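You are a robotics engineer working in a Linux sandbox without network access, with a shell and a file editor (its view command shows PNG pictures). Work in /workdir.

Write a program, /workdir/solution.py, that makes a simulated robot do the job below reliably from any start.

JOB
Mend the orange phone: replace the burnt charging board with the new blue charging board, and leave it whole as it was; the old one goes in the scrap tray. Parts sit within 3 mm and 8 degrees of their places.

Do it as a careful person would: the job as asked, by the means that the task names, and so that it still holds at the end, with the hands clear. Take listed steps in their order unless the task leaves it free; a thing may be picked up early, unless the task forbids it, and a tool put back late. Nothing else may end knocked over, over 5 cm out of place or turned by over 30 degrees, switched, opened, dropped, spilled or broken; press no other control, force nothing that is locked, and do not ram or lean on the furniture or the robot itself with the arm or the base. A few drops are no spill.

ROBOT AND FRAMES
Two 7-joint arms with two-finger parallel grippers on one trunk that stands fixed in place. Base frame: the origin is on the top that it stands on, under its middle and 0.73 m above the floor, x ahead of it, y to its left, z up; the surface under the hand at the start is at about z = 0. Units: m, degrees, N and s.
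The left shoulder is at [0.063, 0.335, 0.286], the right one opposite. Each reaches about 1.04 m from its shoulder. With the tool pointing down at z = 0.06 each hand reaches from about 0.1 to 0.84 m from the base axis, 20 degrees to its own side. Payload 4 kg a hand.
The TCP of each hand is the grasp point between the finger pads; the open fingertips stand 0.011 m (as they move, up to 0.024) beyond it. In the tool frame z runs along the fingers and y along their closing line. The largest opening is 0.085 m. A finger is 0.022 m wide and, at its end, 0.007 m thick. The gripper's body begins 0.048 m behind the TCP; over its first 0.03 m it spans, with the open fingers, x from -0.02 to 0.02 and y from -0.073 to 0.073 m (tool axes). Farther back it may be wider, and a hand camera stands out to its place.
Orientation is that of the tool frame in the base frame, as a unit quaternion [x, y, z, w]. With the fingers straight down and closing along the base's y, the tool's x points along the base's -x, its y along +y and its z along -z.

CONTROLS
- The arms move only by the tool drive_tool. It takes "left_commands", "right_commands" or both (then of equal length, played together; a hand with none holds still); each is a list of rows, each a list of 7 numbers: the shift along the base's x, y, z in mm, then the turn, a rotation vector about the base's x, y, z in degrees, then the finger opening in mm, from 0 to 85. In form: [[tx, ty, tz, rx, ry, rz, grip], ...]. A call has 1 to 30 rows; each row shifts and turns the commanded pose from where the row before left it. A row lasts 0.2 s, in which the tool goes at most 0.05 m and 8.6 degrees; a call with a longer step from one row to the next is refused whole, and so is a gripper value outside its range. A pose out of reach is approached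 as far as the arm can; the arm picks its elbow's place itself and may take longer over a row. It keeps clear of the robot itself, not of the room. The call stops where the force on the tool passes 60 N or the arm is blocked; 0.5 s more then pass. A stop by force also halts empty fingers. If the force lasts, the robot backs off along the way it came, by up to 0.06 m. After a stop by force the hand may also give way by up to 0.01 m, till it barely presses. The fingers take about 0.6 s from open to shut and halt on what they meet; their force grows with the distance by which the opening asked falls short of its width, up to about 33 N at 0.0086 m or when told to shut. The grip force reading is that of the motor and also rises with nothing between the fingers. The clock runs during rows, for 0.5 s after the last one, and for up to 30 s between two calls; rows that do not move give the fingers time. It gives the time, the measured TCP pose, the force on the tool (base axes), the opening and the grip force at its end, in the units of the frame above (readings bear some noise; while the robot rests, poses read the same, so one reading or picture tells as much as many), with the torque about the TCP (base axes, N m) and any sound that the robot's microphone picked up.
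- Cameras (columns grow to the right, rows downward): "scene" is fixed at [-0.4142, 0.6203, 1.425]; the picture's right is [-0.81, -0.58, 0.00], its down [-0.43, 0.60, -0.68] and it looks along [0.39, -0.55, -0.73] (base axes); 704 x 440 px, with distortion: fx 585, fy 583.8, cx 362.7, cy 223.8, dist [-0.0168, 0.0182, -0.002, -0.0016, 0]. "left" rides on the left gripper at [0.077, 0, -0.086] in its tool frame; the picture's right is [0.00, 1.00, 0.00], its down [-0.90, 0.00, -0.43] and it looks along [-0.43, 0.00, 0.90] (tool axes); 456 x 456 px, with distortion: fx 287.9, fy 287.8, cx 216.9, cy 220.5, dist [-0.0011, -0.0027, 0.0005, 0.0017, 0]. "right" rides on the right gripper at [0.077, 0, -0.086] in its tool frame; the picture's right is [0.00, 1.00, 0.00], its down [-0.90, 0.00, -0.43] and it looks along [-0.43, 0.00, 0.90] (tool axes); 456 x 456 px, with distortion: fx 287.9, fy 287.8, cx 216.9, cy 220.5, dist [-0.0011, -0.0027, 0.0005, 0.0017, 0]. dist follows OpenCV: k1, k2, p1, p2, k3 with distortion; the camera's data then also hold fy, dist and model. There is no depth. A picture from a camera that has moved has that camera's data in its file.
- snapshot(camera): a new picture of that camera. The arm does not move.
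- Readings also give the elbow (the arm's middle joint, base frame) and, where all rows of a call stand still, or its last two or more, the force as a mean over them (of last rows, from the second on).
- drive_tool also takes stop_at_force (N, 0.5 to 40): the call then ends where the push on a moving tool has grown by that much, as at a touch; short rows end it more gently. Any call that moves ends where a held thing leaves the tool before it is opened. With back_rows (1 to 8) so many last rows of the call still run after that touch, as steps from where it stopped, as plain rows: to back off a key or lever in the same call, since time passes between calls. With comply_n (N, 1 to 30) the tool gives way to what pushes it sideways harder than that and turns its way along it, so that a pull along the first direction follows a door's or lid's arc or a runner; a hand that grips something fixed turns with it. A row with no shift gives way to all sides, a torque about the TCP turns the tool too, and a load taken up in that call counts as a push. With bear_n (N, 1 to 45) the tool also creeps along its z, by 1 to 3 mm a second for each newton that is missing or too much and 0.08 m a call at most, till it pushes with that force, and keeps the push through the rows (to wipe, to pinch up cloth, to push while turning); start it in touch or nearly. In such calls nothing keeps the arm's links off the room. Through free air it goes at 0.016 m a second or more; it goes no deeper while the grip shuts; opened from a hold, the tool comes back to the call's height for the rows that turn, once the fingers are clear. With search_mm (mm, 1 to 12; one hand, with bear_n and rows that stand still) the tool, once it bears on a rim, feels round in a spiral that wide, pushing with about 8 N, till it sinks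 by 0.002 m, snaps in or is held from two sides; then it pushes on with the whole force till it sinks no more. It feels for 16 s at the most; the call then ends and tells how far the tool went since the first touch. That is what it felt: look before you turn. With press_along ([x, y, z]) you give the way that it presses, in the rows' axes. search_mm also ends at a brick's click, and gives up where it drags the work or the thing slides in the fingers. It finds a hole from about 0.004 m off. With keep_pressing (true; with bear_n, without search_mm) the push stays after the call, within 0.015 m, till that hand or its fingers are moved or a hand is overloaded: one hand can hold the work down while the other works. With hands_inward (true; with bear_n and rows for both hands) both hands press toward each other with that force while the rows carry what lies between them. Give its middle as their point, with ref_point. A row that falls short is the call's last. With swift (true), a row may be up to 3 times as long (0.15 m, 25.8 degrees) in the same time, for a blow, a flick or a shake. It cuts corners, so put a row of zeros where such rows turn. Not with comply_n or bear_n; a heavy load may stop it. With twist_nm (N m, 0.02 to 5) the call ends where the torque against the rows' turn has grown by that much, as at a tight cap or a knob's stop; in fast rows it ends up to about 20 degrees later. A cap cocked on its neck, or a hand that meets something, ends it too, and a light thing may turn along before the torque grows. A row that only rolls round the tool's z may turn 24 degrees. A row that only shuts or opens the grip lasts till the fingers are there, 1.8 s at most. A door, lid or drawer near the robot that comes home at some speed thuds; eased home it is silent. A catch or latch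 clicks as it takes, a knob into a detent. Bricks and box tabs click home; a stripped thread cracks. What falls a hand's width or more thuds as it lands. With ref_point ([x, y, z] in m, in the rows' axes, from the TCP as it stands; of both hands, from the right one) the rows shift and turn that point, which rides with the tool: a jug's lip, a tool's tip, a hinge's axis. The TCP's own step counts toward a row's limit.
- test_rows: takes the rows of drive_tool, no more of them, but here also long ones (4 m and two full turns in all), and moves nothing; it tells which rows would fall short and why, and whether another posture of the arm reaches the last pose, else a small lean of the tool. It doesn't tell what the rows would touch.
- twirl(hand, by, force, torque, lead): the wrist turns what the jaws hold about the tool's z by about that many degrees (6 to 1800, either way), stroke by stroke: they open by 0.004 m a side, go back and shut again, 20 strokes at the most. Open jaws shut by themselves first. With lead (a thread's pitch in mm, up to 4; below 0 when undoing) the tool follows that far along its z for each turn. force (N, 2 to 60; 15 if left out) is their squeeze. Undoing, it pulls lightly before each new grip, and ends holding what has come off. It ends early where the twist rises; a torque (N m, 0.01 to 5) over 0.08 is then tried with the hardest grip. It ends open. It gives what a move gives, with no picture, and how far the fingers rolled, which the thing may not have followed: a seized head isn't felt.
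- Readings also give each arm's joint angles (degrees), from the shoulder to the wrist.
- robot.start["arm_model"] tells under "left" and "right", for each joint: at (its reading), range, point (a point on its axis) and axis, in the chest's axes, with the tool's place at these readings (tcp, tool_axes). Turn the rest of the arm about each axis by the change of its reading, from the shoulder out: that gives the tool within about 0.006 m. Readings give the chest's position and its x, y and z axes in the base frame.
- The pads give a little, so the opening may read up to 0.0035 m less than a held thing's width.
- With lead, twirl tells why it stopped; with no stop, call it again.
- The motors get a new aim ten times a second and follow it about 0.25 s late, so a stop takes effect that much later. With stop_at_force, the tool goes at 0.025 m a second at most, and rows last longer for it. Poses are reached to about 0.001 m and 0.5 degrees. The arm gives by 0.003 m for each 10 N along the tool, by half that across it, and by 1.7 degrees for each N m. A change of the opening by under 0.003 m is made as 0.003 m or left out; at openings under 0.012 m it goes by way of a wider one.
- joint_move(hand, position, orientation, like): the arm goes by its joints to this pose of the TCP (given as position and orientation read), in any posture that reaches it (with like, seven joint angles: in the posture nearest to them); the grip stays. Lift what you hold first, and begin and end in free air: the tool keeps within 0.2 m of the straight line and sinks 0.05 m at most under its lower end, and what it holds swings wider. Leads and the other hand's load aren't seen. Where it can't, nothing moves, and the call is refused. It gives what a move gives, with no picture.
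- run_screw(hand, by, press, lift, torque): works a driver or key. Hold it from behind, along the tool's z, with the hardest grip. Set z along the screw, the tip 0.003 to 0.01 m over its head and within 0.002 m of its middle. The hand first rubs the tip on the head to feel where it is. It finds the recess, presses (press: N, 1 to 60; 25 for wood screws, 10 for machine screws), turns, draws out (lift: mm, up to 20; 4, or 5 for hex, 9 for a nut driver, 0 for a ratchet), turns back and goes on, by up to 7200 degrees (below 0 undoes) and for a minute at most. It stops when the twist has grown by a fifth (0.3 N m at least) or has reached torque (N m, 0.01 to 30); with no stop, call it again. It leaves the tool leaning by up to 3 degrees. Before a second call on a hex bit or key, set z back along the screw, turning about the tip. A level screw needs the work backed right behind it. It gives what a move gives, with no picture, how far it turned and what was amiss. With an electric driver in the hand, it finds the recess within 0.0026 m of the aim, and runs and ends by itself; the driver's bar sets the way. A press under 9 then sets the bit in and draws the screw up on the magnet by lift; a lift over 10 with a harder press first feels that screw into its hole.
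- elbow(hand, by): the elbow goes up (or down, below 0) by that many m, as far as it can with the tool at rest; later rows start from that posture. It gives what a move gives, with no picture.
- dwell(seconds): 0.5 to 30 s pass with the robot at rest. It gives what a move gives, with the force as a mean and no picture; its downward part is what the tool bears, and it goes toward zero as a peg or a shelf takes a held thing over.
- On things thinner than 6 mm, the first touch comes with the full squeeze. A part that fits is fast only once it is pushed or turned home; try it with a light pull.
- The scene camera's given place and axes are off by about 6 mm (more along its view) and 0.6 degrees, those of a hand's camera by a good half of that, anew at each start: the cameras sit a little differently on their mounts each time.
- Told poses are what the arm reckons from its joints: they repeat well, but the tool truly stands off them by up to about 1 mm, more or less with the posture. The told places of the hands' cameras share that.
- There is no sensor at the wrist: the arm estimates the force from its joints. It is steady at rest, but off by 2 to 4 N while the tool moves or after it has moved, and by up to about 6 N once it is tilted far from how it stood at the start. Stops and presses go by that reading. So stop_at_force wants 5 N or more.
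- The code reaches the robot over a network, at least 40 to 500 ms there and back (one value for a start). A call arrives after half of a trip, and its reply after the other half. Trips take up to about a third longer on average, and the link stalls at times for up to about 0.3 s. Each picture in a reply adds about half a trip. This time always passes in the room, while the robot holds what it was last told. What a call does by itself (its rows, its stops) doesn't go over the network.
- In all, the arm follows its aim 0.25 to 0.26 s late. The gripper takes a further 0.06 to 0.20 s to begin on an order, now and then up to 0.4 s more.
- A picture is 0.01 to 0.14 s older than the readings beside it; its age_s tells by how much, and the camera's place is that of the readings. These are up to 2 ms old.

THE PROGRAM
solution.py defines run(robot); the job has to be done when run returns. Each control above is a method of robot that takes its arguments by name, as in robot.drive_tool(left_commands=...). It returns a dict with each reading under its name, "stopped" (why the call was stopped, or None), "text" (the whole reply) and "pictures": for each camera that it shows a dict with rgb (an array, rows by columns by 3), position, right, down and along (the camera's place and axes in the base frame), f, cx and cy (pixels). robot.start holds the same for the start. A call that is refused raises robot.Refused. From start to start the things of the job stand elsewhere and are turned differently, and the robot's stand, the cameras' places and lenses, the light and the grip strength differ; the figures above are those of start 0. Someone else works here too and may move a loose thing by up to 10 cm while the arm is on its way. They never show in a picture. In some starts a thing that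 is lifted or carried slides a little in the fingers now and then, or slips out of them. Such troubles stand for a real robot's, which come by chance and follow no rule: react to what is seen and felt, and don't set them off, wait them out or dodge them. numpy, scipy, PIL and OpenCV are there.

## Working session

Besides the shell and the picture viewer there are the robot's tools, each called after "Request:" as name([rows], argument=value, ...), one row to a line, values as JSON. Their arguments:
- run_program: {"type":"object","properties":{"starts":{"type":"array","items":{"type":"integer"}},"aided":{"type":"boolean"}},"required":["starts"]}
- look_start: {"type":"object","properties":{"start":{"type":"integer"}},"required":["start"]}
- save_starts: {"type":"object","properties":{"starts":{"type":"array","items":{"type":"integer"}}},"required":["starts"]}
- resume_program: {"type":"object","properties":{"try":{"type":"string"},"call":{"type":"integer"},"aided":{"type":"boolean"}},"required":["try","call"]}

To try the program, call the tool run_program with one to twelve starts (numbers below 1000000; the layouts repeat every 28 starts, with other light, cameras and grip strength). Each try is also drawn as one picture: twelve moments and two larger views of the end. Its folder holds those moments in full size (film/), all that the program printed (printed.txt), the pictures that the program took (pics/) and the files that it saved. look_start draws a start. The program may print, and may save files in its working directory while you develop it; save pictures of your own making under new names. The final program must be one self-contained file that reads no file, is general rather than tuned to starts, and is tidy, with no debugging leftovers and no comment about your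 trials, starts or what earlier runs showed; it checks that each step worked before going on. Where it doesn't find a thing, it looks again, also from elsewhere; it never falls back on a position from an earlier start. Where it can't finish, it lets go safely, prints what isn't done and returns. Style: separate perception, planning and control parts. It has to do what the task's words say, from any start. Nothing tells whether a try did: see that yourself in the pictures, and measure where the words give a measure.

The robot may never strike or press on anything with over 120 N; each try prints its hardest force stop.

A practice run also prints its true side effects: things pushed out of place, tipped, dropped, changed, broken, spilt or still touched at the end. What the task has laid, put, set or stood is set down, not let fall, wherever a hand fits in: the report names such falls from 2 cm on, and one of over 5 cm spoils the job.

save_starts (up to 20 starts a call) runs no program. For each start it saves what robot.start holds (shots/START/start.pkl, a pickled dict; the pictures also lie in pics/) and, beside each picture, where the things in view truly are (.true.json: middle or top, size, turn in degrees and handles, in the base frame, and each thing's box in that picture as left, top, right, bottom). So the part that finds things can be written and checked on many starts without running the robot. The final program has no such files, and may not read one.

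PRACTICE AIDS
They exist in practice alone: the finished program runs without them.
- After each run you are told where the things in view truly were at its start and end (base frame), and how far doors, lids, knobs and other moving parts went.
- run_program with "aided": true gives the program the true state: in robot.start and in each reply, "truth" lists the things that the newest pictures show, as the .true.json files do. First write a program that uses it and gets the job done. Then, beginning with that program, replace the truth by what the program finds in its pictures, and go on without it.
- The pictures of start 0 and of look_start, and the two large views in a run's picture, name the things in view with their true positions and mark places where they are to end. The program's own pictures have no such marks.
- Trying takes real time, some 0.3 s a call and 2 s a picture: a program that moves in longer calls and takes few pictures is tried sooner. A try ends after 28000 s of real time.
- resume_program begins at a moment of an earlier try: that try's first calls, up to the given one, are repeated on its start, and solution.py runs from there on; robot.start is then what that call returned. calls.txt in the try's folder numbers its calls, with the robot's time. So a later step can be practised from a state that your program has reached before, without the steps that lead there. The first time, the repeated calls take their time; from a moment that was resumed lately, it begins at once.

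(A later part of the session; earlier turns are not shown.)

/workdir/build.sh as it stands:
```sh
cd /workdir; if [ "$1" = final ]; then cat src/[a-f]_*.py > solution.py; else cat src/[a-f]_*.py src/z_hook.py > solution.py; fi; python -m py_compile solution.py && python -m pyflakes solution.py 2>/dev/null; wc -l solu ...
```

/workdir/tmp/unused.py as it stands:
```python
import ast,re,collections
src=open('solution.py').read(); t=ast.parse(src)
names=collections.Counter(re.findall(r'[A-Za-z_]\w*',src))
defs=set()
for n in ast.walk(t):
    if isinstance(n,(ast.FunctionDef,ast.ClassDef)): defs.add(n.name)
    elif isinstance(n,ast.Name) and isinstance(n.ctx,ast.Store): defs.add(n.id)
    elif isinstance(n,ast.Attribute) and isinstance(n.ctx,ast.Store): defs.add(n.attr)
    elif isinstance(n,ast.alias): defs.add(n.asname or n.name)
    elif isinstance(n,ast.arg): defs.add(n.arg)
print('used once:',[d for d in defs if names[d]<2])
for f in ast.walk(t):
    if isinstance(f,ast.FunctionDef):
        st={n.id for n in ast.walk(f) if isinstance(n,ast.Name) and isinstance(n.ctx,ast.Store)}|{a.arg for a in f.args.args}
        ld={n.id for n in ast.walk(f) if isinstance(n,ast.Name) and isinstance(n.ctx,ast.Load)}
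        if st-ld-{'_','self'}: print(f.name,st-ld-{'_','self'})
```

```bash
cd /workdir && cat src/f_job.py
```

```text
# ----------------------------------------------------------------------------
# Control: the repair
# ----------------------------------------------------------------------------

ATTEMPTS = 12
LEAST_BITE = 3.3            # how far the fingertips must reach down a part's sides

# Ways in which a part may have sunk and swung between the pads, in the tool frame.
SLIDES = [make_pose((0, 0, 20 + drop), (0, swing, 0)) @ make_pose((0, 0, -20))
          for drop in (0, 3, 6, 9) for swing in (-16, -8, 0, 8, 16)]


class Repair:
    """The job's steps, with what is known so far of the phone and the loose things."""

    def __init__(self, robot):
        self.robot = robot
        self.arm, self.idle_arm = Arm(robot, "left"), Arm(robot, "right")
        self.phone = None
        self.places = {}            # where each loose thing was last known to be, by its name
        self.held = None            # the part in the fingers
        self.grip = None            # how it was taken
        self.hold = None            # its pose in the tool frame
        self.first_hold = None      # the same at the moment when it was taken
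        self.mat = None

    @property
    def table(self):
        return self.phone[2, 3]

    def others(self, name):
        """The phone and every known loose thing but one, as (shape, pose) pairs."""
        places = dict(self.places)
        if self.held:
            places[self.held.name] = self.arm.pose @ self.hold
        things = [(LOOSE_THINGS[other], pose) for other, pose in places.items()]
        things.append((OPEN_PHONE, self.phone))
        return [(shape, pose) for shape, pose in things if shape.name != name]

    def hiders(self, shape=None):
        """The solids that may stand between the camera and a shape."""
        return [Solid(pose, other.boxes) for other, pose in self.others(shape and shape.name)]

    # Finding things ---------------------------------------------------------

    def find_phone(self):
        """Park the right hand, and look for the phone, first where the scene camera shows it."""
        idle = self.idle_arm
        idle.move(at_height(idle.aim, PARKING[2]))
        idle.move(shifted(idle.aim, *PARKING - idle.aim[:3, 3]))
        picture = self.robot.start["pictures"]["scene"]
        hint = search_phone(View(picture, told_pose(picture), Mount()), (300, 0, 0), 500)
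        points = [(220, y) for y in (-150, 150, -300)]
        if hint is not None:
            points.insert(0, hint[:2, 3] * (1, 0.55))
        self.arm.move(at_height(self.arm.aim, TRANSIT_HEIGHT + 20))
        for point in points:
            self.arm.move(tool_pose((*point, TRANSIT_HEIGHT), 0, -15))
            pose = search_phone(self.arm.look(), (*point, 0), 300)
            if pose is not None:
                self.phone = levelled(pose, 0)
                return
        raise Failure("the phone is nowhere to be seen")

    def measure_phone(self):
        """Look at the phone from all round and touch it: that places it and the hand camera."""
        arm, views = self.arm, []
        arm.width = 85
        for point, heading in (((40, 20, 180), 0), ((0, 0, 125), -65), ((0, 0, 125), 80),
                               ((0, 0, 125), 0), ((-15, 0, 90), 0)):
            arm.move(self.phone @ tool_pose(point, heading))
            views.append(arm.look())
        self.phone = calibrate_on_phone(self.phone, views, least=3)
        arm.set_fingers(0)
        arm.reach(self.phone @ tool_pose((0, 0, CLOSED_PHONE.face + finger_reach(0) + 10), 0))
        if not arm.lower(20):
            raise Mishap("the phone was not felt where it was seen")
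        table = arm.pose[2, 3] - finger_reach(0) - CLOSED_PHONE.face
        self.phone = calibrate_on_phone(at_height(self.phone, table), views, least=4)
        self.places = {part.name: part.seat_in(self.phone) for part in (*IN_THE_WAY, BURNT_PART)}

    def survey(self):
        """Views of the whole work place, each from somewhere else."""
        for lookout in lookouts(self.phone[:2, 3] * (1, 0.55), self.table + SURVEY_HEIGHT):
            self.arm.rise(self.table + HOVER_HEIGHT)
            self.arm.width = 85
            self.arm.move(lookout)
            yield self.arm.look()

    def search_view(self, shape, view, centre, half, bases):
        """Where a view shows a thing on one of these heights, or None.

        Away from the mat and the jig, a sighting counts only if it is beyond doubt.
        """
        leeway, hiders = LYING_FLAT if shape is TRAY else LYING_ANYHOW, self.hiders(shape)
        sightings = [search(shape, view, centre, half, self.table + base, hiders, leeway)
                     for base in bases]
        best = max(filter(None, sightings), key=merit, default=None)
        if believable(best) and (merit(best) > 0.85 or self.mat.borders(best.pose)
                                 or OPEN_PHONE.outside(self.phone, best.pose[:3, 3]) < 0):
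            return best.pose
        return None

    def find(self, shape, bases):
        """The places at which views of the whole work place seem to show a thing."""
        for view in self.survey():
            pose = self.search_view(shape, view, view.camera[:2, 3], 280, bases)
            if pose is not None:
                yield pose

    def find_tray(self):
        for pose in self.find(TRAY, (0,)):
            self.places[TRAY.name] = pose
            return pose
        raise Mishap("the scrap tray is nowhere to be seen")

    def find_room(self, part):
        """Look the mat over until there is somewhere to lay a part."""
        for view in self.survey():
            self.mat = self.mat or MatMap(view, self.phone)
            self.mat.update(view, self.hiders())
            for shape, base in ((TRAY, 0), (NEW_BOARD, BLOCK_TOP)):
                pose = self.search_view(shape, view, view.camera[:2, 3], 280, (base,))
                if pose is not None:
                    self.places[shape.name] = pose
            if self.free_spot(part, {part.grip}) is not None:
                return
        raise Failure(f"there is no room on the mat for the {part.name}")

    def planner(self, part):
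        return MatPlanner(self.phone, self.mat, self.others(part.name))

    def free_spot(self, part, grips):
        """Where the hand has room and reach to hold a part on the mat by these grips, or None."""
        rest = [(other.shape, {other.grip}) for other in IN_THE_WAY
                if other.name != part.name and self.is_seated(other, self.places[other.name])]
        for spot in self.planner(part).spots([(part.shape, grips)] + rest):
            tools = [spot @ grip.pose for grip in grips]
            if all(self.arm.can_reach([self.over(tool), tool]) for tool in tools):
                return spot
        return None

    def over(self, tool):
        """A tool pose raised to where the empty hand hovers."""
        return at_height(tool, self.table + HOVER_HEIGHT)

    def viewpoint(self, part, pose):
        """The tool pose from which a part is best measured."""
        return self.over(levelled(pose) @ part.grips_on(levelled(pose))[0].pose)

    def inspect(self, part, guess):
        """Measure a part from two close views of where it should be; None if it is not there."""
        arm, shape, hiders = self.arm, part.shape, self.hiders(part.shape)
        levels = self.table + np.array((0, TRAY_FLOOR, BLOCK_TOP, part.seat[2]))
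        arm.rise(self.table + HOVER_HEIGHT)
        arm.width = part.grip.width + 25
        arm.move(shifted(self.viewpoint(part, guess), 0, 35, 25))
        views = [arm.look()]
        sighting = measure(shape, guess, views, levels, hiders)
        pose = sighting.pose
        if merit(sighting) <= 0.8:
            bases = {0, BLOCK_TOP, round(guess[2, 3] - self.table)}
            pose = self.search_view(shape, views[0], guess[:2, 3], 120, bases)
        if pose is None:
            return None
        arm.move(self.viewpoint(part, pose))
        views.append(arm.look())
        pose = measure(shape, pose, views, levels, hiders).pose
        if not confirms(views[1], shape, pose, hiders):
            return None
        self.places[shape.name] = pose
        return pose

    def locate(self, part):
        """Where a part lies now, with the hand hovering over it."""
        known = [self.places[part.name]] if part.name in self.places else []
        for guess in chain(known, self.find(part.shape, (0, BLOCK_TOP, 30))):
            pose = self.inspect(part, guess)
            if pose is not None:
                return pose
        raise Mishap(f"the {part.name} is nowhere to be seen")

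    def is_seated(self, part, pose, slack=1):
        """Whether a part at this pose is in its place in the phone; slack widens the limits."""
        offset = inverse(part.seat_in(self.phone)) @ pose
        return (np.hypot(*offset[:2, 3]) < 2 * slack and offset[2, 3] < 1.8 * slack
                and abs(yaw_of(offset)) < 3 * slack and tilt_of(offset) < part.askew * slack)

    def is_in_tray(self, part):
        """Look afresh at a part and the tray, and tell whether it lies on the tray's floor."""
        point, tray = self.locate(part)[:3, 3], self.find_tray()
        return TRAY.outside(tray, point) < -12 and point[2] < self.table + TRAY_FLOOR + 4

    # Handling parts ---------------------------------------------------------

    def check_hold(self):
        """Make sure by the fingers' opening that the part is still between them."""
        arm, part = self.arm, self.held
        if abs(arm.opening - self.grip.width) > 4:
            arm.rest()
            self.places[part.name] = levelled(arm.pose @ self.hold, self.table)
            if arm.opening < 1:
                self.held = None
                raise Mishap(f"the {part.name} slipped out of the fingers")
            self.grip = replace(self.grip, width=arm.opening)
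            raise Mishap(f"the {part.name} has turned in the fingers")

    def carry(self, goal, pace=15):
        """Move the held part to a pose."""
        self.arm.move(goal @ inverse(self.hold), pace)
        self.check_hold()
        if gap(self.arm.pose @ self.hold, goal)[0] > 3:
            self.arm.reach(goal @ inverse(self.hold), pace)

    def measure_hold(self):
        """See how far the held part has slid in the fingers, and return the view."""
        part, view, tool = self.held, self.arm.look(), self.arm.pose
        leeway, hiders = self.grip.leeway, self.hiders(part.shape)
        sighting = fit(part.shape, tool @ self.first_hold, [view], leeway, hiders)
        if sighting.score < 0.75:
            guesses = [tool @ slide @ self.first_hold for slide in SLIDES]
            slid = max((fit(part.shape, guess, [view], 2 * leeway, hiders) for guess in guesses),
                       key=lambda other: other.score)
            if slid.score > sighting.score + 0.1:
                sighting = slid
        if sighting.score > 0.45:
            self.hold = inverse(tool) @ sighting.pose
        return view

    def pick(self, part, grip, pose):
        """Take a part and lift it; tell whether the fingers got round it."""
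        arm, grasp, up = self.arm, pose @ grip.pose, pose[:3, 2]
        bite = part.shape.high[2] - grip.tips[2]
        arm.rise(self.table + HOVER_HEIGHT)
        arm.width = grip.width + grip.play
        if arm.move(self.over(grasp)) and arm.descend(grasp, (bite + 9, bite + 4), up):
            arm.lower(bite + 4, up)
        if bite - difference(arm.pose, grasp)[:3] @ up < LEAST_BITE:
            return False
        arm.set_fingers(0)
        if abs(arm.opening - grip.width) > 2.5:
            arm.set_fingers(grip.width + grip.play + 3)
            return False
        self.held, self.grip, self.hold = part, grip, inverse(grip.pose)
        self.hold[(0, 2), 3] = (inverse(arm.pose) @ pose)[(0, 2), 3]
        self.first_hold = self.hold
        self.lift()
        return True

    def clearance(self):
        """How high the held part is above the table."""
        return self.held.shape.lowest(self.arm.pose @ self.hold) - self.table

    def lift(self):
        """Raise the held part to the carrying height."""
        rise = CARRY_HEIGHT - self.clearance()
        if rise > 1:
            self.carry(shifted(self.arm.pose @ self.hold, z=rise), pace=3)

    def release(self):
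        """Open the fingers a little, and go up clear of the part."""
        part, self.held = self.held, None
        self.places[part.name] = self.arm.pose @ self.hold
        self.arm.set_fingers(self.grip.width + max(self.grip.play, 7))
        self.arm.rise(self.table + HOVER_HEIGHT, pace=6)

    def set_down(self, spot, highest):
        """Lower the held part onto a spot until it rests there, and let go of it."""
        part = self.held
        self.carry(shifted(spot, z=self.table + CARRY_HEIGHT - part.shape.lowest(spot)))
        self.arm.lower(CARRY_HEIGHT + 8)
        self.check_hold()
        if self.clearance() > highest:
            self.measure_hold()
        if self.clearance() > highest:
            self.mat.block(spot)
            self.lift()
            raise Mishap(f"something lies where the {part.name} was to go")
        self.release()

    def spot_for_held(self, *grips):
        spot = self.free_spot(self.held, set(grips))
        if spot is None:
            raise Failure(f"there is no room on the mat for the {self.held.name}")
        return spot

    def insert(self):
        """Bring the held part into its guides in the phone, and let go of it."""
        arm, part = self.arm, self.held
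        if self.grip != part.grip:
            raise Mishap(f"the {part.name} needs a fresh grip")
        self.carry(at_height(part.seat_in(self.phone), self.table + CARRY_HEIGHT))
        for along, across in ((0, 0), (0, 0), (1.5, 0), (-1.5, 0), (0, 1.2), (0, -1.2)):
            view = self.measure_hold()
            if gap(self.hold, inverse(part.grip.pose))[1] > 8:
                raise Mishap(f"the {part.name} sits askew in the fingers")
            sighting = fit(OPEN_PHONE, self.phone, [view], (0.7, 0.7, 0.3, 0.05, 0.05, 0.2),
                           self.hiders(OPEN_PHONE), reaches=(3, 2))
            seat = part.seat_in(sighting.pose if sighting.score > SURE else self.phone)
            goal = seat @ inverse(self.hold) @ make_pose((along, across, 0))
            if arm.descend(goal, (15, 11.5, 8)):
                arm.lower(16)
            self.check_hold()
            if arm.pose[2, 3] - goal[2, 3] < part.engaged:
                self.release()
                return
            self.lift()
        raise Mishap(f"the {part.name} does not go into its place")

    def press_home(self, part):
        """Press a snap fit with the closed fingers, and tell whether it is home."""
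        arm = self.arm
        point = transform(part.seat_in(self.phone), part.snap) + (0, 0, finger_reach(0))
        arm.set_fingers(0)
        arm.reach(tool_pose(point + (0, 0, 10), yaw_of(self.phone)))
        arm.lower(18)
        if arm.pose[2, 3] - point[2] > part.engaged:
            return False
        snapped = arm.press()
        arm.rise(point[2] + 6)
        if snapped:
            return True
        arm.lower(14)
        return arm.pose[2, 3] - point[2] < 0.5

    def put_aside(self):
        """Lay down whatever is in the fingers."""
        if self.held:
            self.lift()
            self.mat.update(self.arm.look(), self.hiders())
            self.set_down(self.spot_for_held(self.grip, self.held.grip), highest=20)

    def draw_clear(self, part, pose):
        """Slide a hemmed-in part over the mat, with the closed fingers resting on it."""
        arm, shift = self.arm, self.planner(part).way_out(part.shape, pose)
        top = transform(pose, (*part.grip.tips[:2], part.shape.face)) + (0, 0, finger_reach(0))
        arm.rise(self.table + HOVER_HEIGHT)
        arm.set_fingers(0)
        arrived = arm.move(self.over(tool_pose(top, heading_of(arm.aim))))
        if arrived and arm.lower(arm.pose[2, 3] - top[2] + 5):
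            arm.slide(shift)
            self.places[part.name] = shifted(pose, *shift)

    def fetch(self, part, pose):
        """Pick a part up, by another grip where there is no room for the usual one."""
        if self.is_seated(part, pose):
            if not self.pick(part, part.grip, part.seat_in(self.phone)):
                self.inspect(part, pose)
                raise Mishap(f"the fingers missed the {part.name}")
            return
        for grip in part.grips_on(pose):
            if self.pick(part, grip, pose):
                return
            before, pose = pose, self.locate(part)
            if gap(before, pose)[0] > 20:
                raise Mishap(f"the {part.name} was no longer where it had been seen")
            if pose[2, 3] < self.table + 12:
                self.draw_clear(part, pose)
                pose = self.locate(part)
        raise Mishap(f"the fingers cannot get round the {part.name}")

    def turn_over(self, part):
        """Take an overturned part at a slant, stand it on end, and let it tip over."""
        self.fetch(part, self.locate(part))
        self.set_down(self.spot_for_held(self.grip, SLANTED_GRIP), highest=3)
        pose = self.locate(part)
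        if not self.pick(part, SLANTED_GRIP, pose):
            self.mat.block(pose)
            raise Mishap(f"there is no room to turn the {part.name} over")
        spot = self.spot_for_held(TIPPING_GRIP)
        self.set_down(spot @ TIPPING_GRIP.pose @ self.hold, highest=8)
        self.places[part.name] = spot @ make_pose(turn=(0, 0, 180))

    def locate_upright(self, part):
        """Where a part lies, once it has been turned the right way up if need be."""
        try:
            return self.locate(part)
        except Mishap:
            if part is not SPEAKER_PART:
                raise
        self.turn_over(OVERTURNED_PART)
        return self.locate(part)

    # The steps --------------------------------------------------------------

    def take_out(self, part):
        """Lift a part out of the phone and lay it on the mat."""
        if not self.is_seated(part, self.places[part.name]):
            self.locate_upright(part)
        self.find_room(part)
        self.fetch(part, self.locate(part))
        self.measure_hold()
        self.set_down(self.spot_for_held(self.grip, part.grip), highest=3)
        if self.locate(part)[2, 3] > self.table + 20:
            raise Mishap(f"the {part.name} is not out of the phone")

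    def scrap(self, part):
        """Lift a part out of the phone and lay it in the middle of the tray."""
        tray, pose = self.find_tray(), self.places[part.name]
        self.fetch(part, pose if self.is_seated(part, pose) else self.locate(part))
        yaw = yaw_of(self.phone)
        self.carry(flat_pose(*tray[:2, 3], self.table + CARRY_HEIGHT, yaw))
        sighting = fit_widely(TRAY, tray, [self.arm.look()], LYING_FLAT, self.hiders(TRAY))
        if sighting.score < 0.6:
            raise Mishap("the scrap tray is no longer where it was seen")
        self.set_down(flat_pose(*sighting.pose[:2, 3], self.table, yaw), highest=TRAY_FLOOR + 5)
        if not self.is_in_tray(part):
            raise Mishap(f"the {part.name} is not in the tray")

    def check_scrap(self, part):
        """Make sure that a scrapped part has stayed in the tray."""
        if not self.is_in_tray(part):
            self.scrap(part)

    def put_in(self, part):
        """Fit a part into the phone, and press it home if it is a snap fit."""
        pose = self.locate_upright(part)
        if not self.is_seated(part, pose):
            self.fetch(part, pose)
            self.insert()
            pose = self.locate(part)
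        if part.snap and self.is_seated(part, pose, slack=2.5):
            if not self.press_home(part):
                raise Mishap(f"the {part.name} has not snapped home")
            pose = self.locate(part)
        if not self.is_seated(part, pose):
            raise Mishap(f"the {part.name} does not sit in its place")
        self.places[part.name] = part.seat_in(self.phone)

    def steps(self):
        """The job as (description, action, arguments)."""
        to_fit = (NEW_PART, *reversed(IN_THE_WAY))
        return [("find the phone", self.find_phone, ()),
                ("measure the phone", self.measure_phone, ()),
                *((f"take out the {part.name}", self.take_out, (part,)) for part in IN_THE_WAY),
                (f"put the {BURNT_PART.name} in the tray", self.scrap, (BURNT_PART,)),
                *((f"put in the {part.name}", self.put_in, (part,)) for part in to_fit),
                ("check the tray", self.check_scrap, (BURNT_PART,))]

    def persist(self, action, arguments):
        """Do a step, and after a mishap do it afresh with empty fingers."""
        for attempt in range(1, ATTEMPTS + 1):
            try:
                self.put_aside()
                return action(*arguments)
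            except Mishap as mishap:
                if attempt == ATTEMPTS:
                    raise
                print(f"Trying again: {mishap}.")

    def withdraw(self):
        """Let go safely and take the hand well clear."""
        try:
            self.put_aside()
        except Failure:
            if self.held:
                self.arm.lower(self.arm.pose[2, 3])
                self.release()
        self.arm.move(at_height(self.arm.aim, max(self.arm.pose[2, 3], 180)))


def run(robot):
    repair = Repair(robot)
    steps = repair.steps()
    try:
        while steps:
            _, action, arguments = steps[0]
            repair.persist(action, arguments)
            steps.pop(0)
        print("The phone is mended.")
    except (Failure, robot.Refused) as failure:
        print(f"Stopped: {failure}. Not done: {'; '.join(step[0] for step in steps)}.")
    repair.withdraw()
```

```bash
cd /workdir && sh build.sh final && awk 'length>100' solution.py | wc -l && python tmp/unused.py; grep -c "DROP_" solution.py; cp solution.py tmp/final_039.py
```

```text
1492 solution.py
0
used once: ['run']
0
```

Request:
run_program(starts=[132,133,134,135,136,137,138,139,140,141])

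```text
start 132: the program ran to its end; ended at 400 s after 234 calls; force stops 0; side effects: none; picture: runs/039_start132/film.png
truly, at the start (base frame, m): new blue charging board middle [0.228, -0.14, 0.018], turned -74.0 degrees; orange back cover middle [0.195, -0.275, 0.034], turned -90.0 degrees; scrap top [0.322, -0.159, 0.004], turned -104.0 degrees; leaflet middle [0.464, -0.73, 0.133], turned -90.0 degrees; leaflet middle [0.541, -0.162, 0.133], turned -90.0 degrees; green round cell middle [0.242, -0.584, 0.037], turned -90.0 degrees; green round cell middle [0.242, -0.54, 0.037], turned -90.0 degrees; scrap tray middle [0.322, -0.159, 0.009], turned -104.0 degrees; green round cell middle [0.198, -0.584, 0.037], turned -90.0 degrees; green round cell middle [0.242, -0.496, 0.037], turned -90.0 degrees; green round cell middle [0.198, -0.54, 0.037], turned -90.0 degrees; wooden cell block middle [0.22, -0.54, 0.008], turned -90.0 degrees; green round cell middle [0.198, -0.496, 0.037], turned -90.0 degrees; brass nozzle middle [0.42, 0.13, 0.019], turned -90.0 degrees; white rest block middle [0.228, -0.14, 0.007], turned -74.0 degrees; knurled ring nut middle [0.33, 0.145, 0.014], turned -90.0 degrees
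truly, at the end (base frame, m): orange back cover middle [0.195, -0.275, 0.034], turned -90.0 degrees; burnt charging board middle [0.322, -0.159, 0.008], turned -90.0 degrees; scrap top [0.322, -0.159, 0.004], turned -104.0 degrees; white rest block middle [0.228, -0.14, 0.007], turned -74.0 degrees; scrap tray middle [0.322, -0.159, 0.009], turned -104.0 degrees; steel barrel middle [0.24, 0.085, 0.037], turned -90.0 degrees; green round cell middle [0.242, -0.584, 0.037], turned -90.0 degrees; green round cell middle [0.242, -0.54, 0.037], turned -90.0 degrees; green round cell middle [0.198, -0.584, 0.037], turned -90.0 degrees; leaflet middle [0.541, -0.162, 0.133], turned -90.0 degrees; green round cell middle [0.198, -0.54, 0.037], turned -90.0 degrees; green round cell middle [0.242, -0.496, 0.037], turned -90.0 degrees; leaflet middle [0.464, -0.73, 0.133], turned -90.0 degrees; green round cell middle [0.198, -0.496, 0.037], turned -90.0 degrees; wooden cell block middle [0.22, -0.54, 0.008], turned -90.0 degrees; yellow cell spacer middle [0.065, -0.48, 0.011], turned -90.0 degrees
The phone is mended.

start 133: the program ran to its end; ended at 421 s after 240 calls; force stops 0; side effects: none; picture: runs/039_start133/film.png
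truly, at the start (base frame, m): new blue charging board middle [0.24, -0.142, 0.018], turned -80.0 degrees; orange back cover middle [0.195, -0.275, 0.034], turned -90.0 degrees; scrap top [0.14, -0.16, 0.004], turned 64.0 degrees; leaflet middle [0.509, -0.144, 0.133], turned -100.0 degrees; leaflet middle [0.464, -0.73, 0.133], turned -90.0 degrees; green round cell middle [0.242, -0.496, 0.037], turned -90.0 degrees; green round cell middle [0.242, -0.54, 0.037], turned -90.0 degrees; green round cell middle [0.242, -0.584, 0.037], turned -90.0 degrees; brass nozzle middle [0.42, 0.13, 0.019], turned -90.0 degrees; green round cell middle [0.198, -0.496, 0.037], turned -90.0 degrees; green round cell middle [0.198, -0.54, 0.037], turned -90.0 degrees; wooden cell block middle [0.22, -0.54, 0.008], turned -90.0 degrees; green round cell middle [0.198, -0.584, 0.037], turned -90.0 degrees; perforated heat guard middle [0.42, 0.215, 0.016], turned -90.0 degrees; steel barrel middle [0.24, 0.085, 0.037], turned -90.0 degrees; leaflet middle [0.584, 0.34, 0.133], turned -90.0 degrees
truly, at the end (base frame, m): orange back cover middle [0.195, -0.275, 0.034], turned -90.0 degrees; burnt charging board middle [0.14, -0.16, 0.008], turned -90.0 degrees; scrap top [0.14, -0.16, 0.004], turned 64.0 degrees; white rest block middle [0.24, -0.142, 0.007], turned -80.0 degrees; scrap tray middle [0.14, -0.16, 0.009], turned 64.0 degrees; steel barrel middle [0.24, 0.085, 0.037], turned -90.0 degrees; leaflet middle [0.509, -0.144, 0.133], turned -100.0 degrees; green round cell middle [0.242, -0.584, 0.037], turned -90.0 degrees; green round cell middle [0.242, -0.54, 0.037], turned -90.0 degrees; green round cell middle [0.198, -0.584, 0.037], turned -90.0 degrees; green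 round cell middle [0.198, -0.54, 0.037], turned -90.0 degrees; green round cell middle [0.242, -0.496, 0.037], turned -90.0 degrees; leaflet middle [0.464, -0.73, 0.133], turned -90.0 degrees; green round cell middle [0.198, -0.496, 0.037], turned -90.0 degrees; wooden cell block middle [0.22, -0.54, 0.008], turned -90.0 degrees; knurled ring nut middle [0.33, 0.145, 0.014], turned -90.0 degrees
The phone is mended.

start 134: the program ran to its end; ended at 435 s after 264 calls; force stops 0; side effects: none; picture: runs/039_start134/film.png
truly, at the start (base frame, m): new blue charging board middle [0.228, -0.171, 0.018], turned -101.0 degrees; orange back cover middle [0.195, -0.275, 0.034], turned -90.0 degrees; scrap top [0.265, -0.065, 0.004], turned -90.0 degrees; leaflet middle [0.448, -0.136, 0.133], turned -83.0 degrees; leaflet middle [0.464, -0.73, 0.133], turned -90.0 degrees; steel barrel middle [0.24, 0.085, 0.037], turned -90.0 degrees; scrap tray middle [0.265, -0.065, 0.009], turned -90.0 degrees; brass nozzle middle [0.42, 0.13, 0.019], turned -90.0 degrees; knurled ring nut middle [0.33, 0.145, 0.014], turned -90.0 degrees; green round cell middle [0.242, -0.584, 0.037], turned -90.0 degrees; green round cell middle [0.242, -0.54, 0.037], turned -90.0 degrees; green round cell middle [0.242, -0.496, 0.037], turned -90.0 degrees; mica sleeve middle [0.24, 0.155, 0.025], turned -90.0 degrees; white rest block middle [0.228, -0.171, 0.007], turned -101.0 degrees; green round cell middle [0.198, -0.584, 0.037], turned -90.0 degrees; perforated heat guard middle [0.42, 0.215, 0.016], turned -90.0 degrees
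truly, at the end (base frame, m): orange back cover middle [0.195, -0.275, 0.034], turned -90.0 degrees; burnt charging board middle [0.266, -0.066, 0.008], turned -90.0 degrees; scrap top [0.265, -0.065, 0.004], turned -90.0 degrees; white rest block middle [0.227, -0.171, 0.007], turned -102.0 degrees; scrap tray middle [0.265, -0.065, 0.009], turned -90.0 degrees; leaflet middle [0.448, -0.136, 0.133], turned -83.0 degrees; steel barrel middle [0.24, 0.085, 0.037], turned -90.0 degrees; green round cell middle [0.242, -0.584, 0.037], turned -90.0 degrees; green round cell middle [0.242, -0.54, 0.037], turned -90.0 degrees; green round cell middle [0.198, -0.584, 0.037], turned -90.0 degrees; green round cell middle [0.198, -0.54, 0.037], turned -90.0 degrees; green round cell middle [0.242, -0.496, 0.037], turned -90.0 degrees; leaflet middle [0.464, -0.73, 0.133], turned -90.0 degrees; green round cell middle [0.198, -0.496, 0.037], turned -90.0 degrees; knurled ring nut middle [0.33, 0.145, 0.014], turned -90.0 degrees; wooden cell block middle [0.22, -0.54, 0.008], turned -90.0 degrees
Trying again: the battery slipped out of the fingers.
The phone is mended.

start 135: the program ran to its end; ended at 424 s after 247 calls; force stops 0; side effects: none; picture: runs/039_start135/film.png
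truly, at the start (base frame, m): new blue charging board middle [0.184, -0.148, 0.018], turned -81.0 degrees; orange back cover middle [0.195, -0.275, 0.034], turned -90.0 degrees; scrap top [0.265, -0.065, 0.004], turned -90.0 degrees; leaflet middle [0.504, -0.137, 0.133], turned -87.0 degrees; leaflet middle [0.464, -0.73, 0.133], turned -90.0 degrees; scrap tray middle [0.265, -0.065, 0.009], turned -90.0 degrees; steel barrel middle [0.24, 0.085, 0.037], turned -90.0 degrees; brass nozzle middle [0.42, 0.13, 0.019], turned -90.0 degrees; knurled ring nut middle [0.33, 0.145, 0.014], turned -90.0 degrees; white rest block middle [0.184, -0.148, 0.007], turned -81.0 degrees; mica sleeve middle [0.24, 0.155, 0.025], turned -90.0 degrees; perforated heat guard middle [0.42, 0.215, 0.016], turned -90.0 degrees; orange insulating ring middle [0.33, 0.225, 0.004], turned -90.0 degrees; ceramic heating core middle [0.24, 0.225, 0.032], turned -90.0 degrees
truly, at the end (base frame, m): orange back cover middle [0.195, -0.275, 0.034], turned -90.0 degrees; burnt charging board middle [0.265, -0.066, 0.008], turned -90.0 degrees; scrap top [0.265, -0.065, 0.004], turned -90.0 degrees; white rest block middle [0.184, -0.148, 0.007], turned -81.0 degrees; scrap tray middle [0.265, -0.065, 0.009], turned -90.0 degrees; steel barrel middle [0.24, 0.085, 0.037], turned -90.0 degrees; leaflet middle [0.504, -0.137, 0.133], turned -87.0 degrees; green round cell middle [0.242, -0.584, 0.037], turned -90.0 degrees; green round cell middle [0.242, -0.54, 0.037], turned -90.0 degrees; green round cell middle [0.198, -0.584, 0.037], turned -90.0 degrees; green round cell middle [0.198, -0.54, 0.037], turned -90.0 degrees; green round cell middle [0.242, -0.496, 0.037], turned -90.0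 degrees; mica sleeve middle [0.24, 0.155, 0.025], turned -90.0 degrees; leaflet middle [0.464, -0.73, 0.133], turned -90.0 degrees; green round cell middle [0.198, -0.496, 0.037], turned -90.0 degrees; knurled ring nut middle [0.33, 0.145, 0.014], turned -90.0 degrees
Trying again: the battery slipped out of the fingers.
The phone is mended.

start 136: the program ran to its end; ended at 445 s after 267 calls; force stops 0; side effects: none; picture: runs/039_start136/film.png
truly, at the start (base frame, m): new blue charging board middle [0.252, -0.172, 0.018], turned -97.0 degrees; orange back cover middle [0.195, -0.275, 0.034], turned -90.0 degrees; scrap top [0.127, -0.156, 0.004], turned 97.0 degrees; leaflet middle [0.512, -0.154, 0.133], turned -98.0 degrees; green round cell middle [0.242, -0.496, 0.037], turned -90.0 degrees; green round cell middle [0.242, -0.54, 0.037], turned -90.0 degrees; green round cell middle [0.242, -0.584, 0.037], turned -90.0 degrees; leaflet middle [0.464, -0.73, 0.133], turned -90.0 degrees; green round cell middle [0.198, -0.496, 0.037], turned -90.0 degrees; green round cell middle [0.198, -0.54, 0.037], turned -90.0 degrees; brass nozzle middle [0.42, 0.13, 0.019], turned -90.0 degrees; green round cell middle [0.198, -0.584, 0.037], turned -90.0 degrees; wooden cell block middle [0.22, -0.54, 0.008], turned -90.0 degrees; perforated heat guard middle [0.42, 0.215, 0.016], turned -90.0 degrees
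truly, at the end (base frame, m): orange back cover middle [0.195, -0.275, 0.034], turned -90.0 degrees; burnt charging board middle [0.127, -0.156, 0.008], turned -90.0 degrees; scrap top [0.127, -0.156, 0.004], turned 97.0 degrees; white rest block middle [0.252, -0.172, 0.007], turned -97.0 degrees; scrap tray middle [0.127, -0.156, 0.009], turned 97.0 degrees; steel barrel middle [0.24, 0.085, 0.037], turned -90.0 degrees; leaflet middle [0.512, -0.154, 0.133], turned -98.0 degrees; green round cell middle [0.242, -0.584, 0.037], turned -90.0 degrees; green round cell middle [0.242, -0.54, 0.037], turned -90.0 degrees; green round cell middle [0.198, -0.584, 0.037], turned -90.0 degrees; green round cell middle [0.198, -0.54, 0.037], turned -90.0 degrees; green round cell middle [0.242, -0.496, 0.037], turned -90.0 degrees; leaflet middle [0.464, -0.73, 0.133], turned -90.0 degrees; green round cell middle [0.198, -0.496, 0.037], turned -90.0 degrees; wooden cell block middle [0.22, -0.54, 0.008], turned -90.0 degrees; yellow cell spacer middle [0.065, -0.48, 0.011], turned -90.0 degrees
Trying again: the speaker module was no longer where it had been seen.
Trying again: the speaker module needs a fresh grip.
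The phone is mended.

start 137: the program ran to its end; ended at 394 s after 234 calls; force stops 0; side effects: none; picture: runs/039_start137/film.png
truly, at the start (base frame, m): new blue charging board middle [0.246, -0.132, 0.018], turned -73.0 degrees; orange back cover middle [0.195, -0.275, 0.034], turned -90.0 degrees; scrap top [0.126, -0.172, 0.004], turned 13.0 degrees; leaflet middle [0.464, -0.73, 0.133], turned -90.0 degrees; leaflet middle [0.514, -0.129, 0.133], turned -103.0 degrees; green round cell middle [0.242, -0.584, 0.037], turned -90.0 degrees; green round cell middle [0.242, -0.54, 0.037], turned -90.0 degrees; green round cell middle [0.242, -0.496, 0.037], turned -90.0 degrees; brass nozzle middle [0.42, 0.13, 0.019], turned -90.0 degrees; green round cell middle [0.198, -0.584, 0.037], turned -90.0 degrees; green round cell middle [0.198, -0.54, 0.037], turned -90.0 degrees; wooden cell block middle [0.22, -0.54, 0.008], turned -90.0 degrees; green round cell middle [0.198, -0.496, 0.037], turned -90.0 degrees; perforated heat guard middle [0.42, 0.215, 0.016], turned -90.0 degrees; knurled ring nut middle [0.33, 0.145, 0.014], turned -90.0 degrees; steel barrel middle [0.24, 0.085, 0.037], turned -90.0 degrees
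truly, at the end (base frame, m): orange back cover middle [0.195, -0.275, 0.034], turned -90.0 degrees; burnt charging board middle [0.127, -0.172, 0.008], turned -90.0 degrees; scrap top [0.126, -0.172, 0.004], turned 13.0 degrees; white rest block middle [0.246, -0.132, 0.007], turned -73.0 degrees; scrap tray middle [0.126, -0.172, 0.009], turned 13.0 degrees; steel barrel middle [0.24, 0.085, 0.037], turned -90.0 degrees; leaflet middle [0.514, -0.129, 0.133], turned -103.0 degrees; green round cell middle [0.242, -0.584, 0.037], turned -90.0 degrees; green round cell middle [0.242, -0.54, 0.037], turned -90.0 degrees; green round cell middle [0.198, -0.584, 0.037], turned -90.0 degrees; green round cell middle [0.198, -0.54, 0.037], turned -90.0 degrees; green round cell middle [0.242, -0.496, 0.037], turned -90.0 degrees; leaflet middle [0.464, -0.73, 0.133], turned -90.0 degrees; green round cell middle [0.198, -0.496, 0.037], turned -90.0 degrees; knurled ring nut middle [0.33, 0.145, 0.014], turned -90.0 degrees; wooden cell block middle [0.22, -0.54, 0.008], turned -90.0 degrees
The phone is mended.

start 138: the program ran to its end; ended at 412 s after 235 calls; force stops 0; side effects: none; picture: runs/039_start138/film.png
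truly, at the start (base frame, m): new blue charging board middle [0.248, -0.178, 0.018], turned -88.0 degrees; orange back cover middle [0.195, -0.275, 0.034], turned -90.0 degrees; scrap top [0.265, -0.065, 0.004], turned -90.0 degrees; leaflet middle [0.531, -0.138, 0.133], turned -77.0 degrees; scrap tray middle [0.265, -0.065, 0.009], turned -90.0 degrees; steel barrel middle [0.24, 0.085, 0.037], turned -90.0 degrees; brass nozzle middle [0.42, 0.13, 0.019], turned -90.0 degrees; knurled ring nut middle [0.33, 0.145, 0.014], turned -90.0 degrees; mica sleeve middle [0.24, 0.155, 0.025], turned -90.0 degrees; white rest block middle [0.248, -0.178, 0.007], turned -88.0 degrees; green round cell middle [0.242, -0.496, 0.037], turned -90.0 degrees; green round cell middle [0.242, -0.54, 0.037], turned -90.0 degrees; perforated heat guard middle [0.42, 0.215, 0.016], turned -90.0 degrees; green round cell middle [0.242, -0.584, 0.037], turned -90.0 degrees; green round cell middle [0.198, -0.496, 0.037], turned -90.0 degrees; green round cell middle [0.198, -0.54, 0.037], turned -90.0 degrees
truly, at the end (base frame, m): orange back cover middle [0.195, -0.275, 0.034], turned -90.0 degrees; burnt charging board middle [0.265, -0.066, 0.008], turned -90.0 degrees; scrap top [0.265, -0.065, 0.004], turned -90.0 degrees; white rest block middle [0.248, -0.178, 0.007], turned -88.0 degrees; scrap tray middle [0.265, -0.065, 0.009], turned -90.0 degrees; steel barrel middle [0.24, 0.085, 0.037], turned -90.0 degrees; green round cell middle [0.242, -0.584, 0.037], turned -90.0 degrees; leaflet middle [0.531, -0.138, 0.133], turned -77.0 degrees; green round cell middle [0.242, -0.54, 0.037], turned -90.0 degrees; green round cell middle [0.198, -0.584, 0.037], turned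 -90.0 degrees; green round cell middle [0.198, -0.54, 0.037], turned -90.0 degrees; green round cell middle [0.242, -0.496, 0.037], turned -90.0 degrees; mica sleeve middle [0.24, 0.155, 0.025], turned -90.0 degrees; leaflet middle [0.464, -0.73, 0.133], turned -90.0 degrees; green round cell middle [0.198, -0.496, 0.037], turned -90.0 degrees; wooden cell block middle [0.22, -0.54, 0.008], turned -90.0 degrees
The phone is mended.

start 139: the program ran to its end; ended at 413 s after 235 calls; force stops 0; side effects: none; picture: runs/039_start139/film.png
truly, at the start (base frame, m): new blue charging board middle [0.252, -0.181, 0.018], turned -92.0 degrees; orange back cover middle [0.195, -0.275, 0.034], turned -90.0 degrees; scrap top [0.265, -0.065, 0.004], turned -90.0 degrees; leaflet middle [0.464, -0.73, 0.133], turned -90.0 degrees; leaflet middle [0.451, -0.17, 0.133], turned -96.0 degrees; green round cell middle [0.242, -0.584, 0.037], turned -90.0 degrees; green round cell middle [0.242, -0.54, 0.037], turned -90.0 degrees; green round cell middle [0.242, -0.496, 0.037], turned -90.0 degrees; brass nozzle middle [0.42, 0.13, 0.019], turned -90.0 degrees; wooden cell block middle [0.22, -0.54, 0.008], turned -90.0 degrees; green round cell middle [0.198, -0.496, 0.037], turned -90.0 degrees; perforated heat guard middle [0.42, 0.215, 0.016], turned -90.0 degrees; knurled ring nut middle [0.33, 0.145, 0.014], turned -90.0 degrees; scrap tray middle [0.265, -0.065, 0.009], turned -90.0 degrees; leaflet middle [0.584, 0.34, 0.133], turned -90.0 degrees; steel barrel middle [0.24, 0.085, 0.037], turned -90.0 degrees
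truly, at the end (base frame, m): orange back cover middle [0.195, -0.275, 0.034], turned -90.0 degrees; burnt charging board middle [0.267, -0.067, 0.008], turned -90.0 degrees; scrap top [0.265, -0.065, 0.004], turned -90.0 degrees; white rest block middle [0.252, -0.181, 0.007], turned -92.0 degrees; scrap tray middle [0.265, -0.065, 0.009], turned -90.0 degrees; leaflet middle [0.451, -0.17, 0.133], turned -96.0 degrees; steel barrel middle [0.24, 0.085, 0.037], turned -90.0 degrees; green round cell middle [0.242, -0.584, 0.037], turned -90.0 degrees; green round cell middle [0.242, -0.54, 0.037], turned -90.0 degrees; green round cell middle [0.198, -0.584, 0.037], turned -90.0 degrees; green round cell middle [0.198, -0.54, 0.037], turned -90.0 degrees; green round cell middle [0.242, -0.496, 0.037], turned -90.0 degrees; leaflet middle [0.464, -0.73, 0.133], turned -90.0 degrees; green round cell middle [0.198, -0.496, 0.037], turned -90.0 degrees; wooden cell block middle [0.22, -0.54, 0.008], turned -90.0 degrees; yellow cell spacer middle [0.065, -0.48, 0.011], turned -90.0 degrees
The phone is mended.

start 140: the program ran to its end; ended at 409 s after 234 calls; force stops 0; side effects: none; picture: runs/039_start140/film.png
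truly, at the start (base frame, m): new blue charging board middle [0.195, -0.141, 0.018], turned -105.0 degrees; orange back cover middle [0.195, -0.275, 0.034], turned -90.0 degrees; scrap top [0.091, -0.177, 0.004], turned -93.0 degrees; leaflet middle [0.464, -0.73, 0.133], turned -90.0 degrees; leaflet middle [0.499, -0.122, 0.133], turned -83.0 degrees; green round cell middle [0.242, -0.54, 0.037], turned -90.0 degrees; green round cell middle [0.242, -0.584, 0.037], turned -90.0 degrees; green round cell middle [0.242, -0.496, 0.037], turned -90.0 degrees; green round cell middle [0.198, -0.54, 0.037], turned -90.0 degrees; green round cell middle [0.198, -0.584, 0.037], turned -90.0 degrees; green round cell middle [0.198, -0.496, 0.037], turned -90.0 degrees; wooden cell block middle [0.22, -0.54, 0.008], turned -90.0 degrees; brass nozzle middle [0.42, 0.13, 0.019], turned -90.0 degrees; steel barrel middle [0.24, 0.085, 0.037], turned -90.0 degrees; knurled ring nut middle [0.33, 0.145, 0.014], turned -90.0 degrees; white rest block middle [0.195, -0.141, 0.007], turned -105.0 degrees
truly, at the end (base frame, m): orange back cover middle [0.195, -0.275, 0.034], turned -90.0 degrees; burnt charging board middle [0.09, -0.177, 0.008], turned -90.0 degrees; scrap top [0.091, -0.177, 0.004], turned -93.0 degrees; white rest block middle [0.195, -0.141, 0.007], turned -105.0 degrees; scrap tray middle [0.091, -0.177, 0.009], turned -93.0 degrees; steel barrel middle [0.24, 0.085, 0.037], turned -90.0 degrees; leaflet middle [0.499, -0.122, 0.133], turned -83.0 degrees; green round cell middle [0.242, -0.584, 0.037], turned -90.0 degrees; green round cell middle [0.242, -0.54, 0.037], turned -90.0 degrees; green round cell middle [0.198, -0.584, 0.037], turned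 -90.0 degrees; green round cell middle [0.198, -0.54, 0.037], turned -90.0 degrees; green round cell middle [0.242, -0.496, 0.037], turned -90.0 degrees; leaflet middle [0.464, -0.73, 0.133], turned -90.0 degrees; green round cell middle [0.198, -0.496, 0.037], turned -90.0 degrees; knurled ring nut middle [0.33, 0.145, 0.014], turned -90.0 degrees; wooden cell block middle [0.22, -0.54, 0.008], turned -90.0 degrees
The phone is mended.

start 141: the program ran to its end; ended at 493 s after 234 calls; force stops 0; side effects: none; picture: runs/039_start141/film.png
truly, at the start (base frame, m): new blue charging board middle [0.186, -0.177, 0.018], turned -81.0 degrees; orange back cover middle [0.195, -0.275, 0.034], turned -90.0 degrees; scrap top [0.265, -0.065, 0.004], turned -90.0 degrees; green round cell middle [0.242, -0.54, 0.037], turned -90.0 degrees; green round cell middle [0.242, -0.584, 0.037], turned -90.0 degrees; green round cell middle [0.242, -0.496, 0.037], turned -90.0 degrees; leaflet middle [0.442, -0.155, 0.133], turned -86.0 degrees; green round cell middle [0.198, -0.54, 0.037], turned -90.0 degrees; green round cell middle [0.198, -0.584, 0.037], turned -90.0 degrees; green round cell middle [0.198, -0.496, 0.037], turned -90.0 degrees; leaflet middle [0.464, -0.73, 0.133], turned -90.0 degrees; wooden cell block middle [0.22, -0.54, 0.008], turned -90.0 degrees; brass nozzle middle [0.42, 0.13, 0.019], turned -90.0 degrees; yellow cell spacer middle [0.065, -0.48, 0.011], turned -90.0 degrees; black bottom cap middle [0.065, -0.595, 0.009], turned -90.0 degrees; scrap tray middle [0.265, -0.065, 0.009], turned -90.0 degrees
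truly, at the end (base frame, m): orange back cover middle [0.195, -0.275, 0.034], turned -90.0 degrees; burnt charging board middle [0.266, -0.063, 0.008], turned -90.0 degrees; scrap top [0.265, -0.065, 0.004], turned -90.0 degrees; white rest block middle [0.186, -0.177, 0.007], turned -81.0 degrees; scrap tray middle [0.265, -0.065, 0.009], turned -90.0 degrees; leaflet middle [0.442, -0.155, 0.133], turned -86.0 degrees; steel barrel middle [0.24, 0.085, 0.037], turned -90.0 degrees; green round cell middle [0.242, -0.584, 0.037], turned -90.0 degrees; green round cell middle [0.242, -0.54, 0.037], turned -90.0 degrees; green round cell middle [0.198, -0.584, 0.037], turned -90.0 degrees; green round cell middle [0.198, -0.54, 0.037], turned -90.0 degrees; green round cell middle [0.242, -0.496, 0.037], turned -90.0 degrees; mica sleeve middle [0.24, 0.155, 0.025], turned -90.0 degrees; leaflet middle [0.464, -0.73, 0.133], turned -90.0 degrees; green round cell middle [0.198, -0.496, 0.037], turned -90.0 degrees; wooden cell block middle [0.22, -0.54, 0.008], turned -90.0 degrees
The phone is mended.
```

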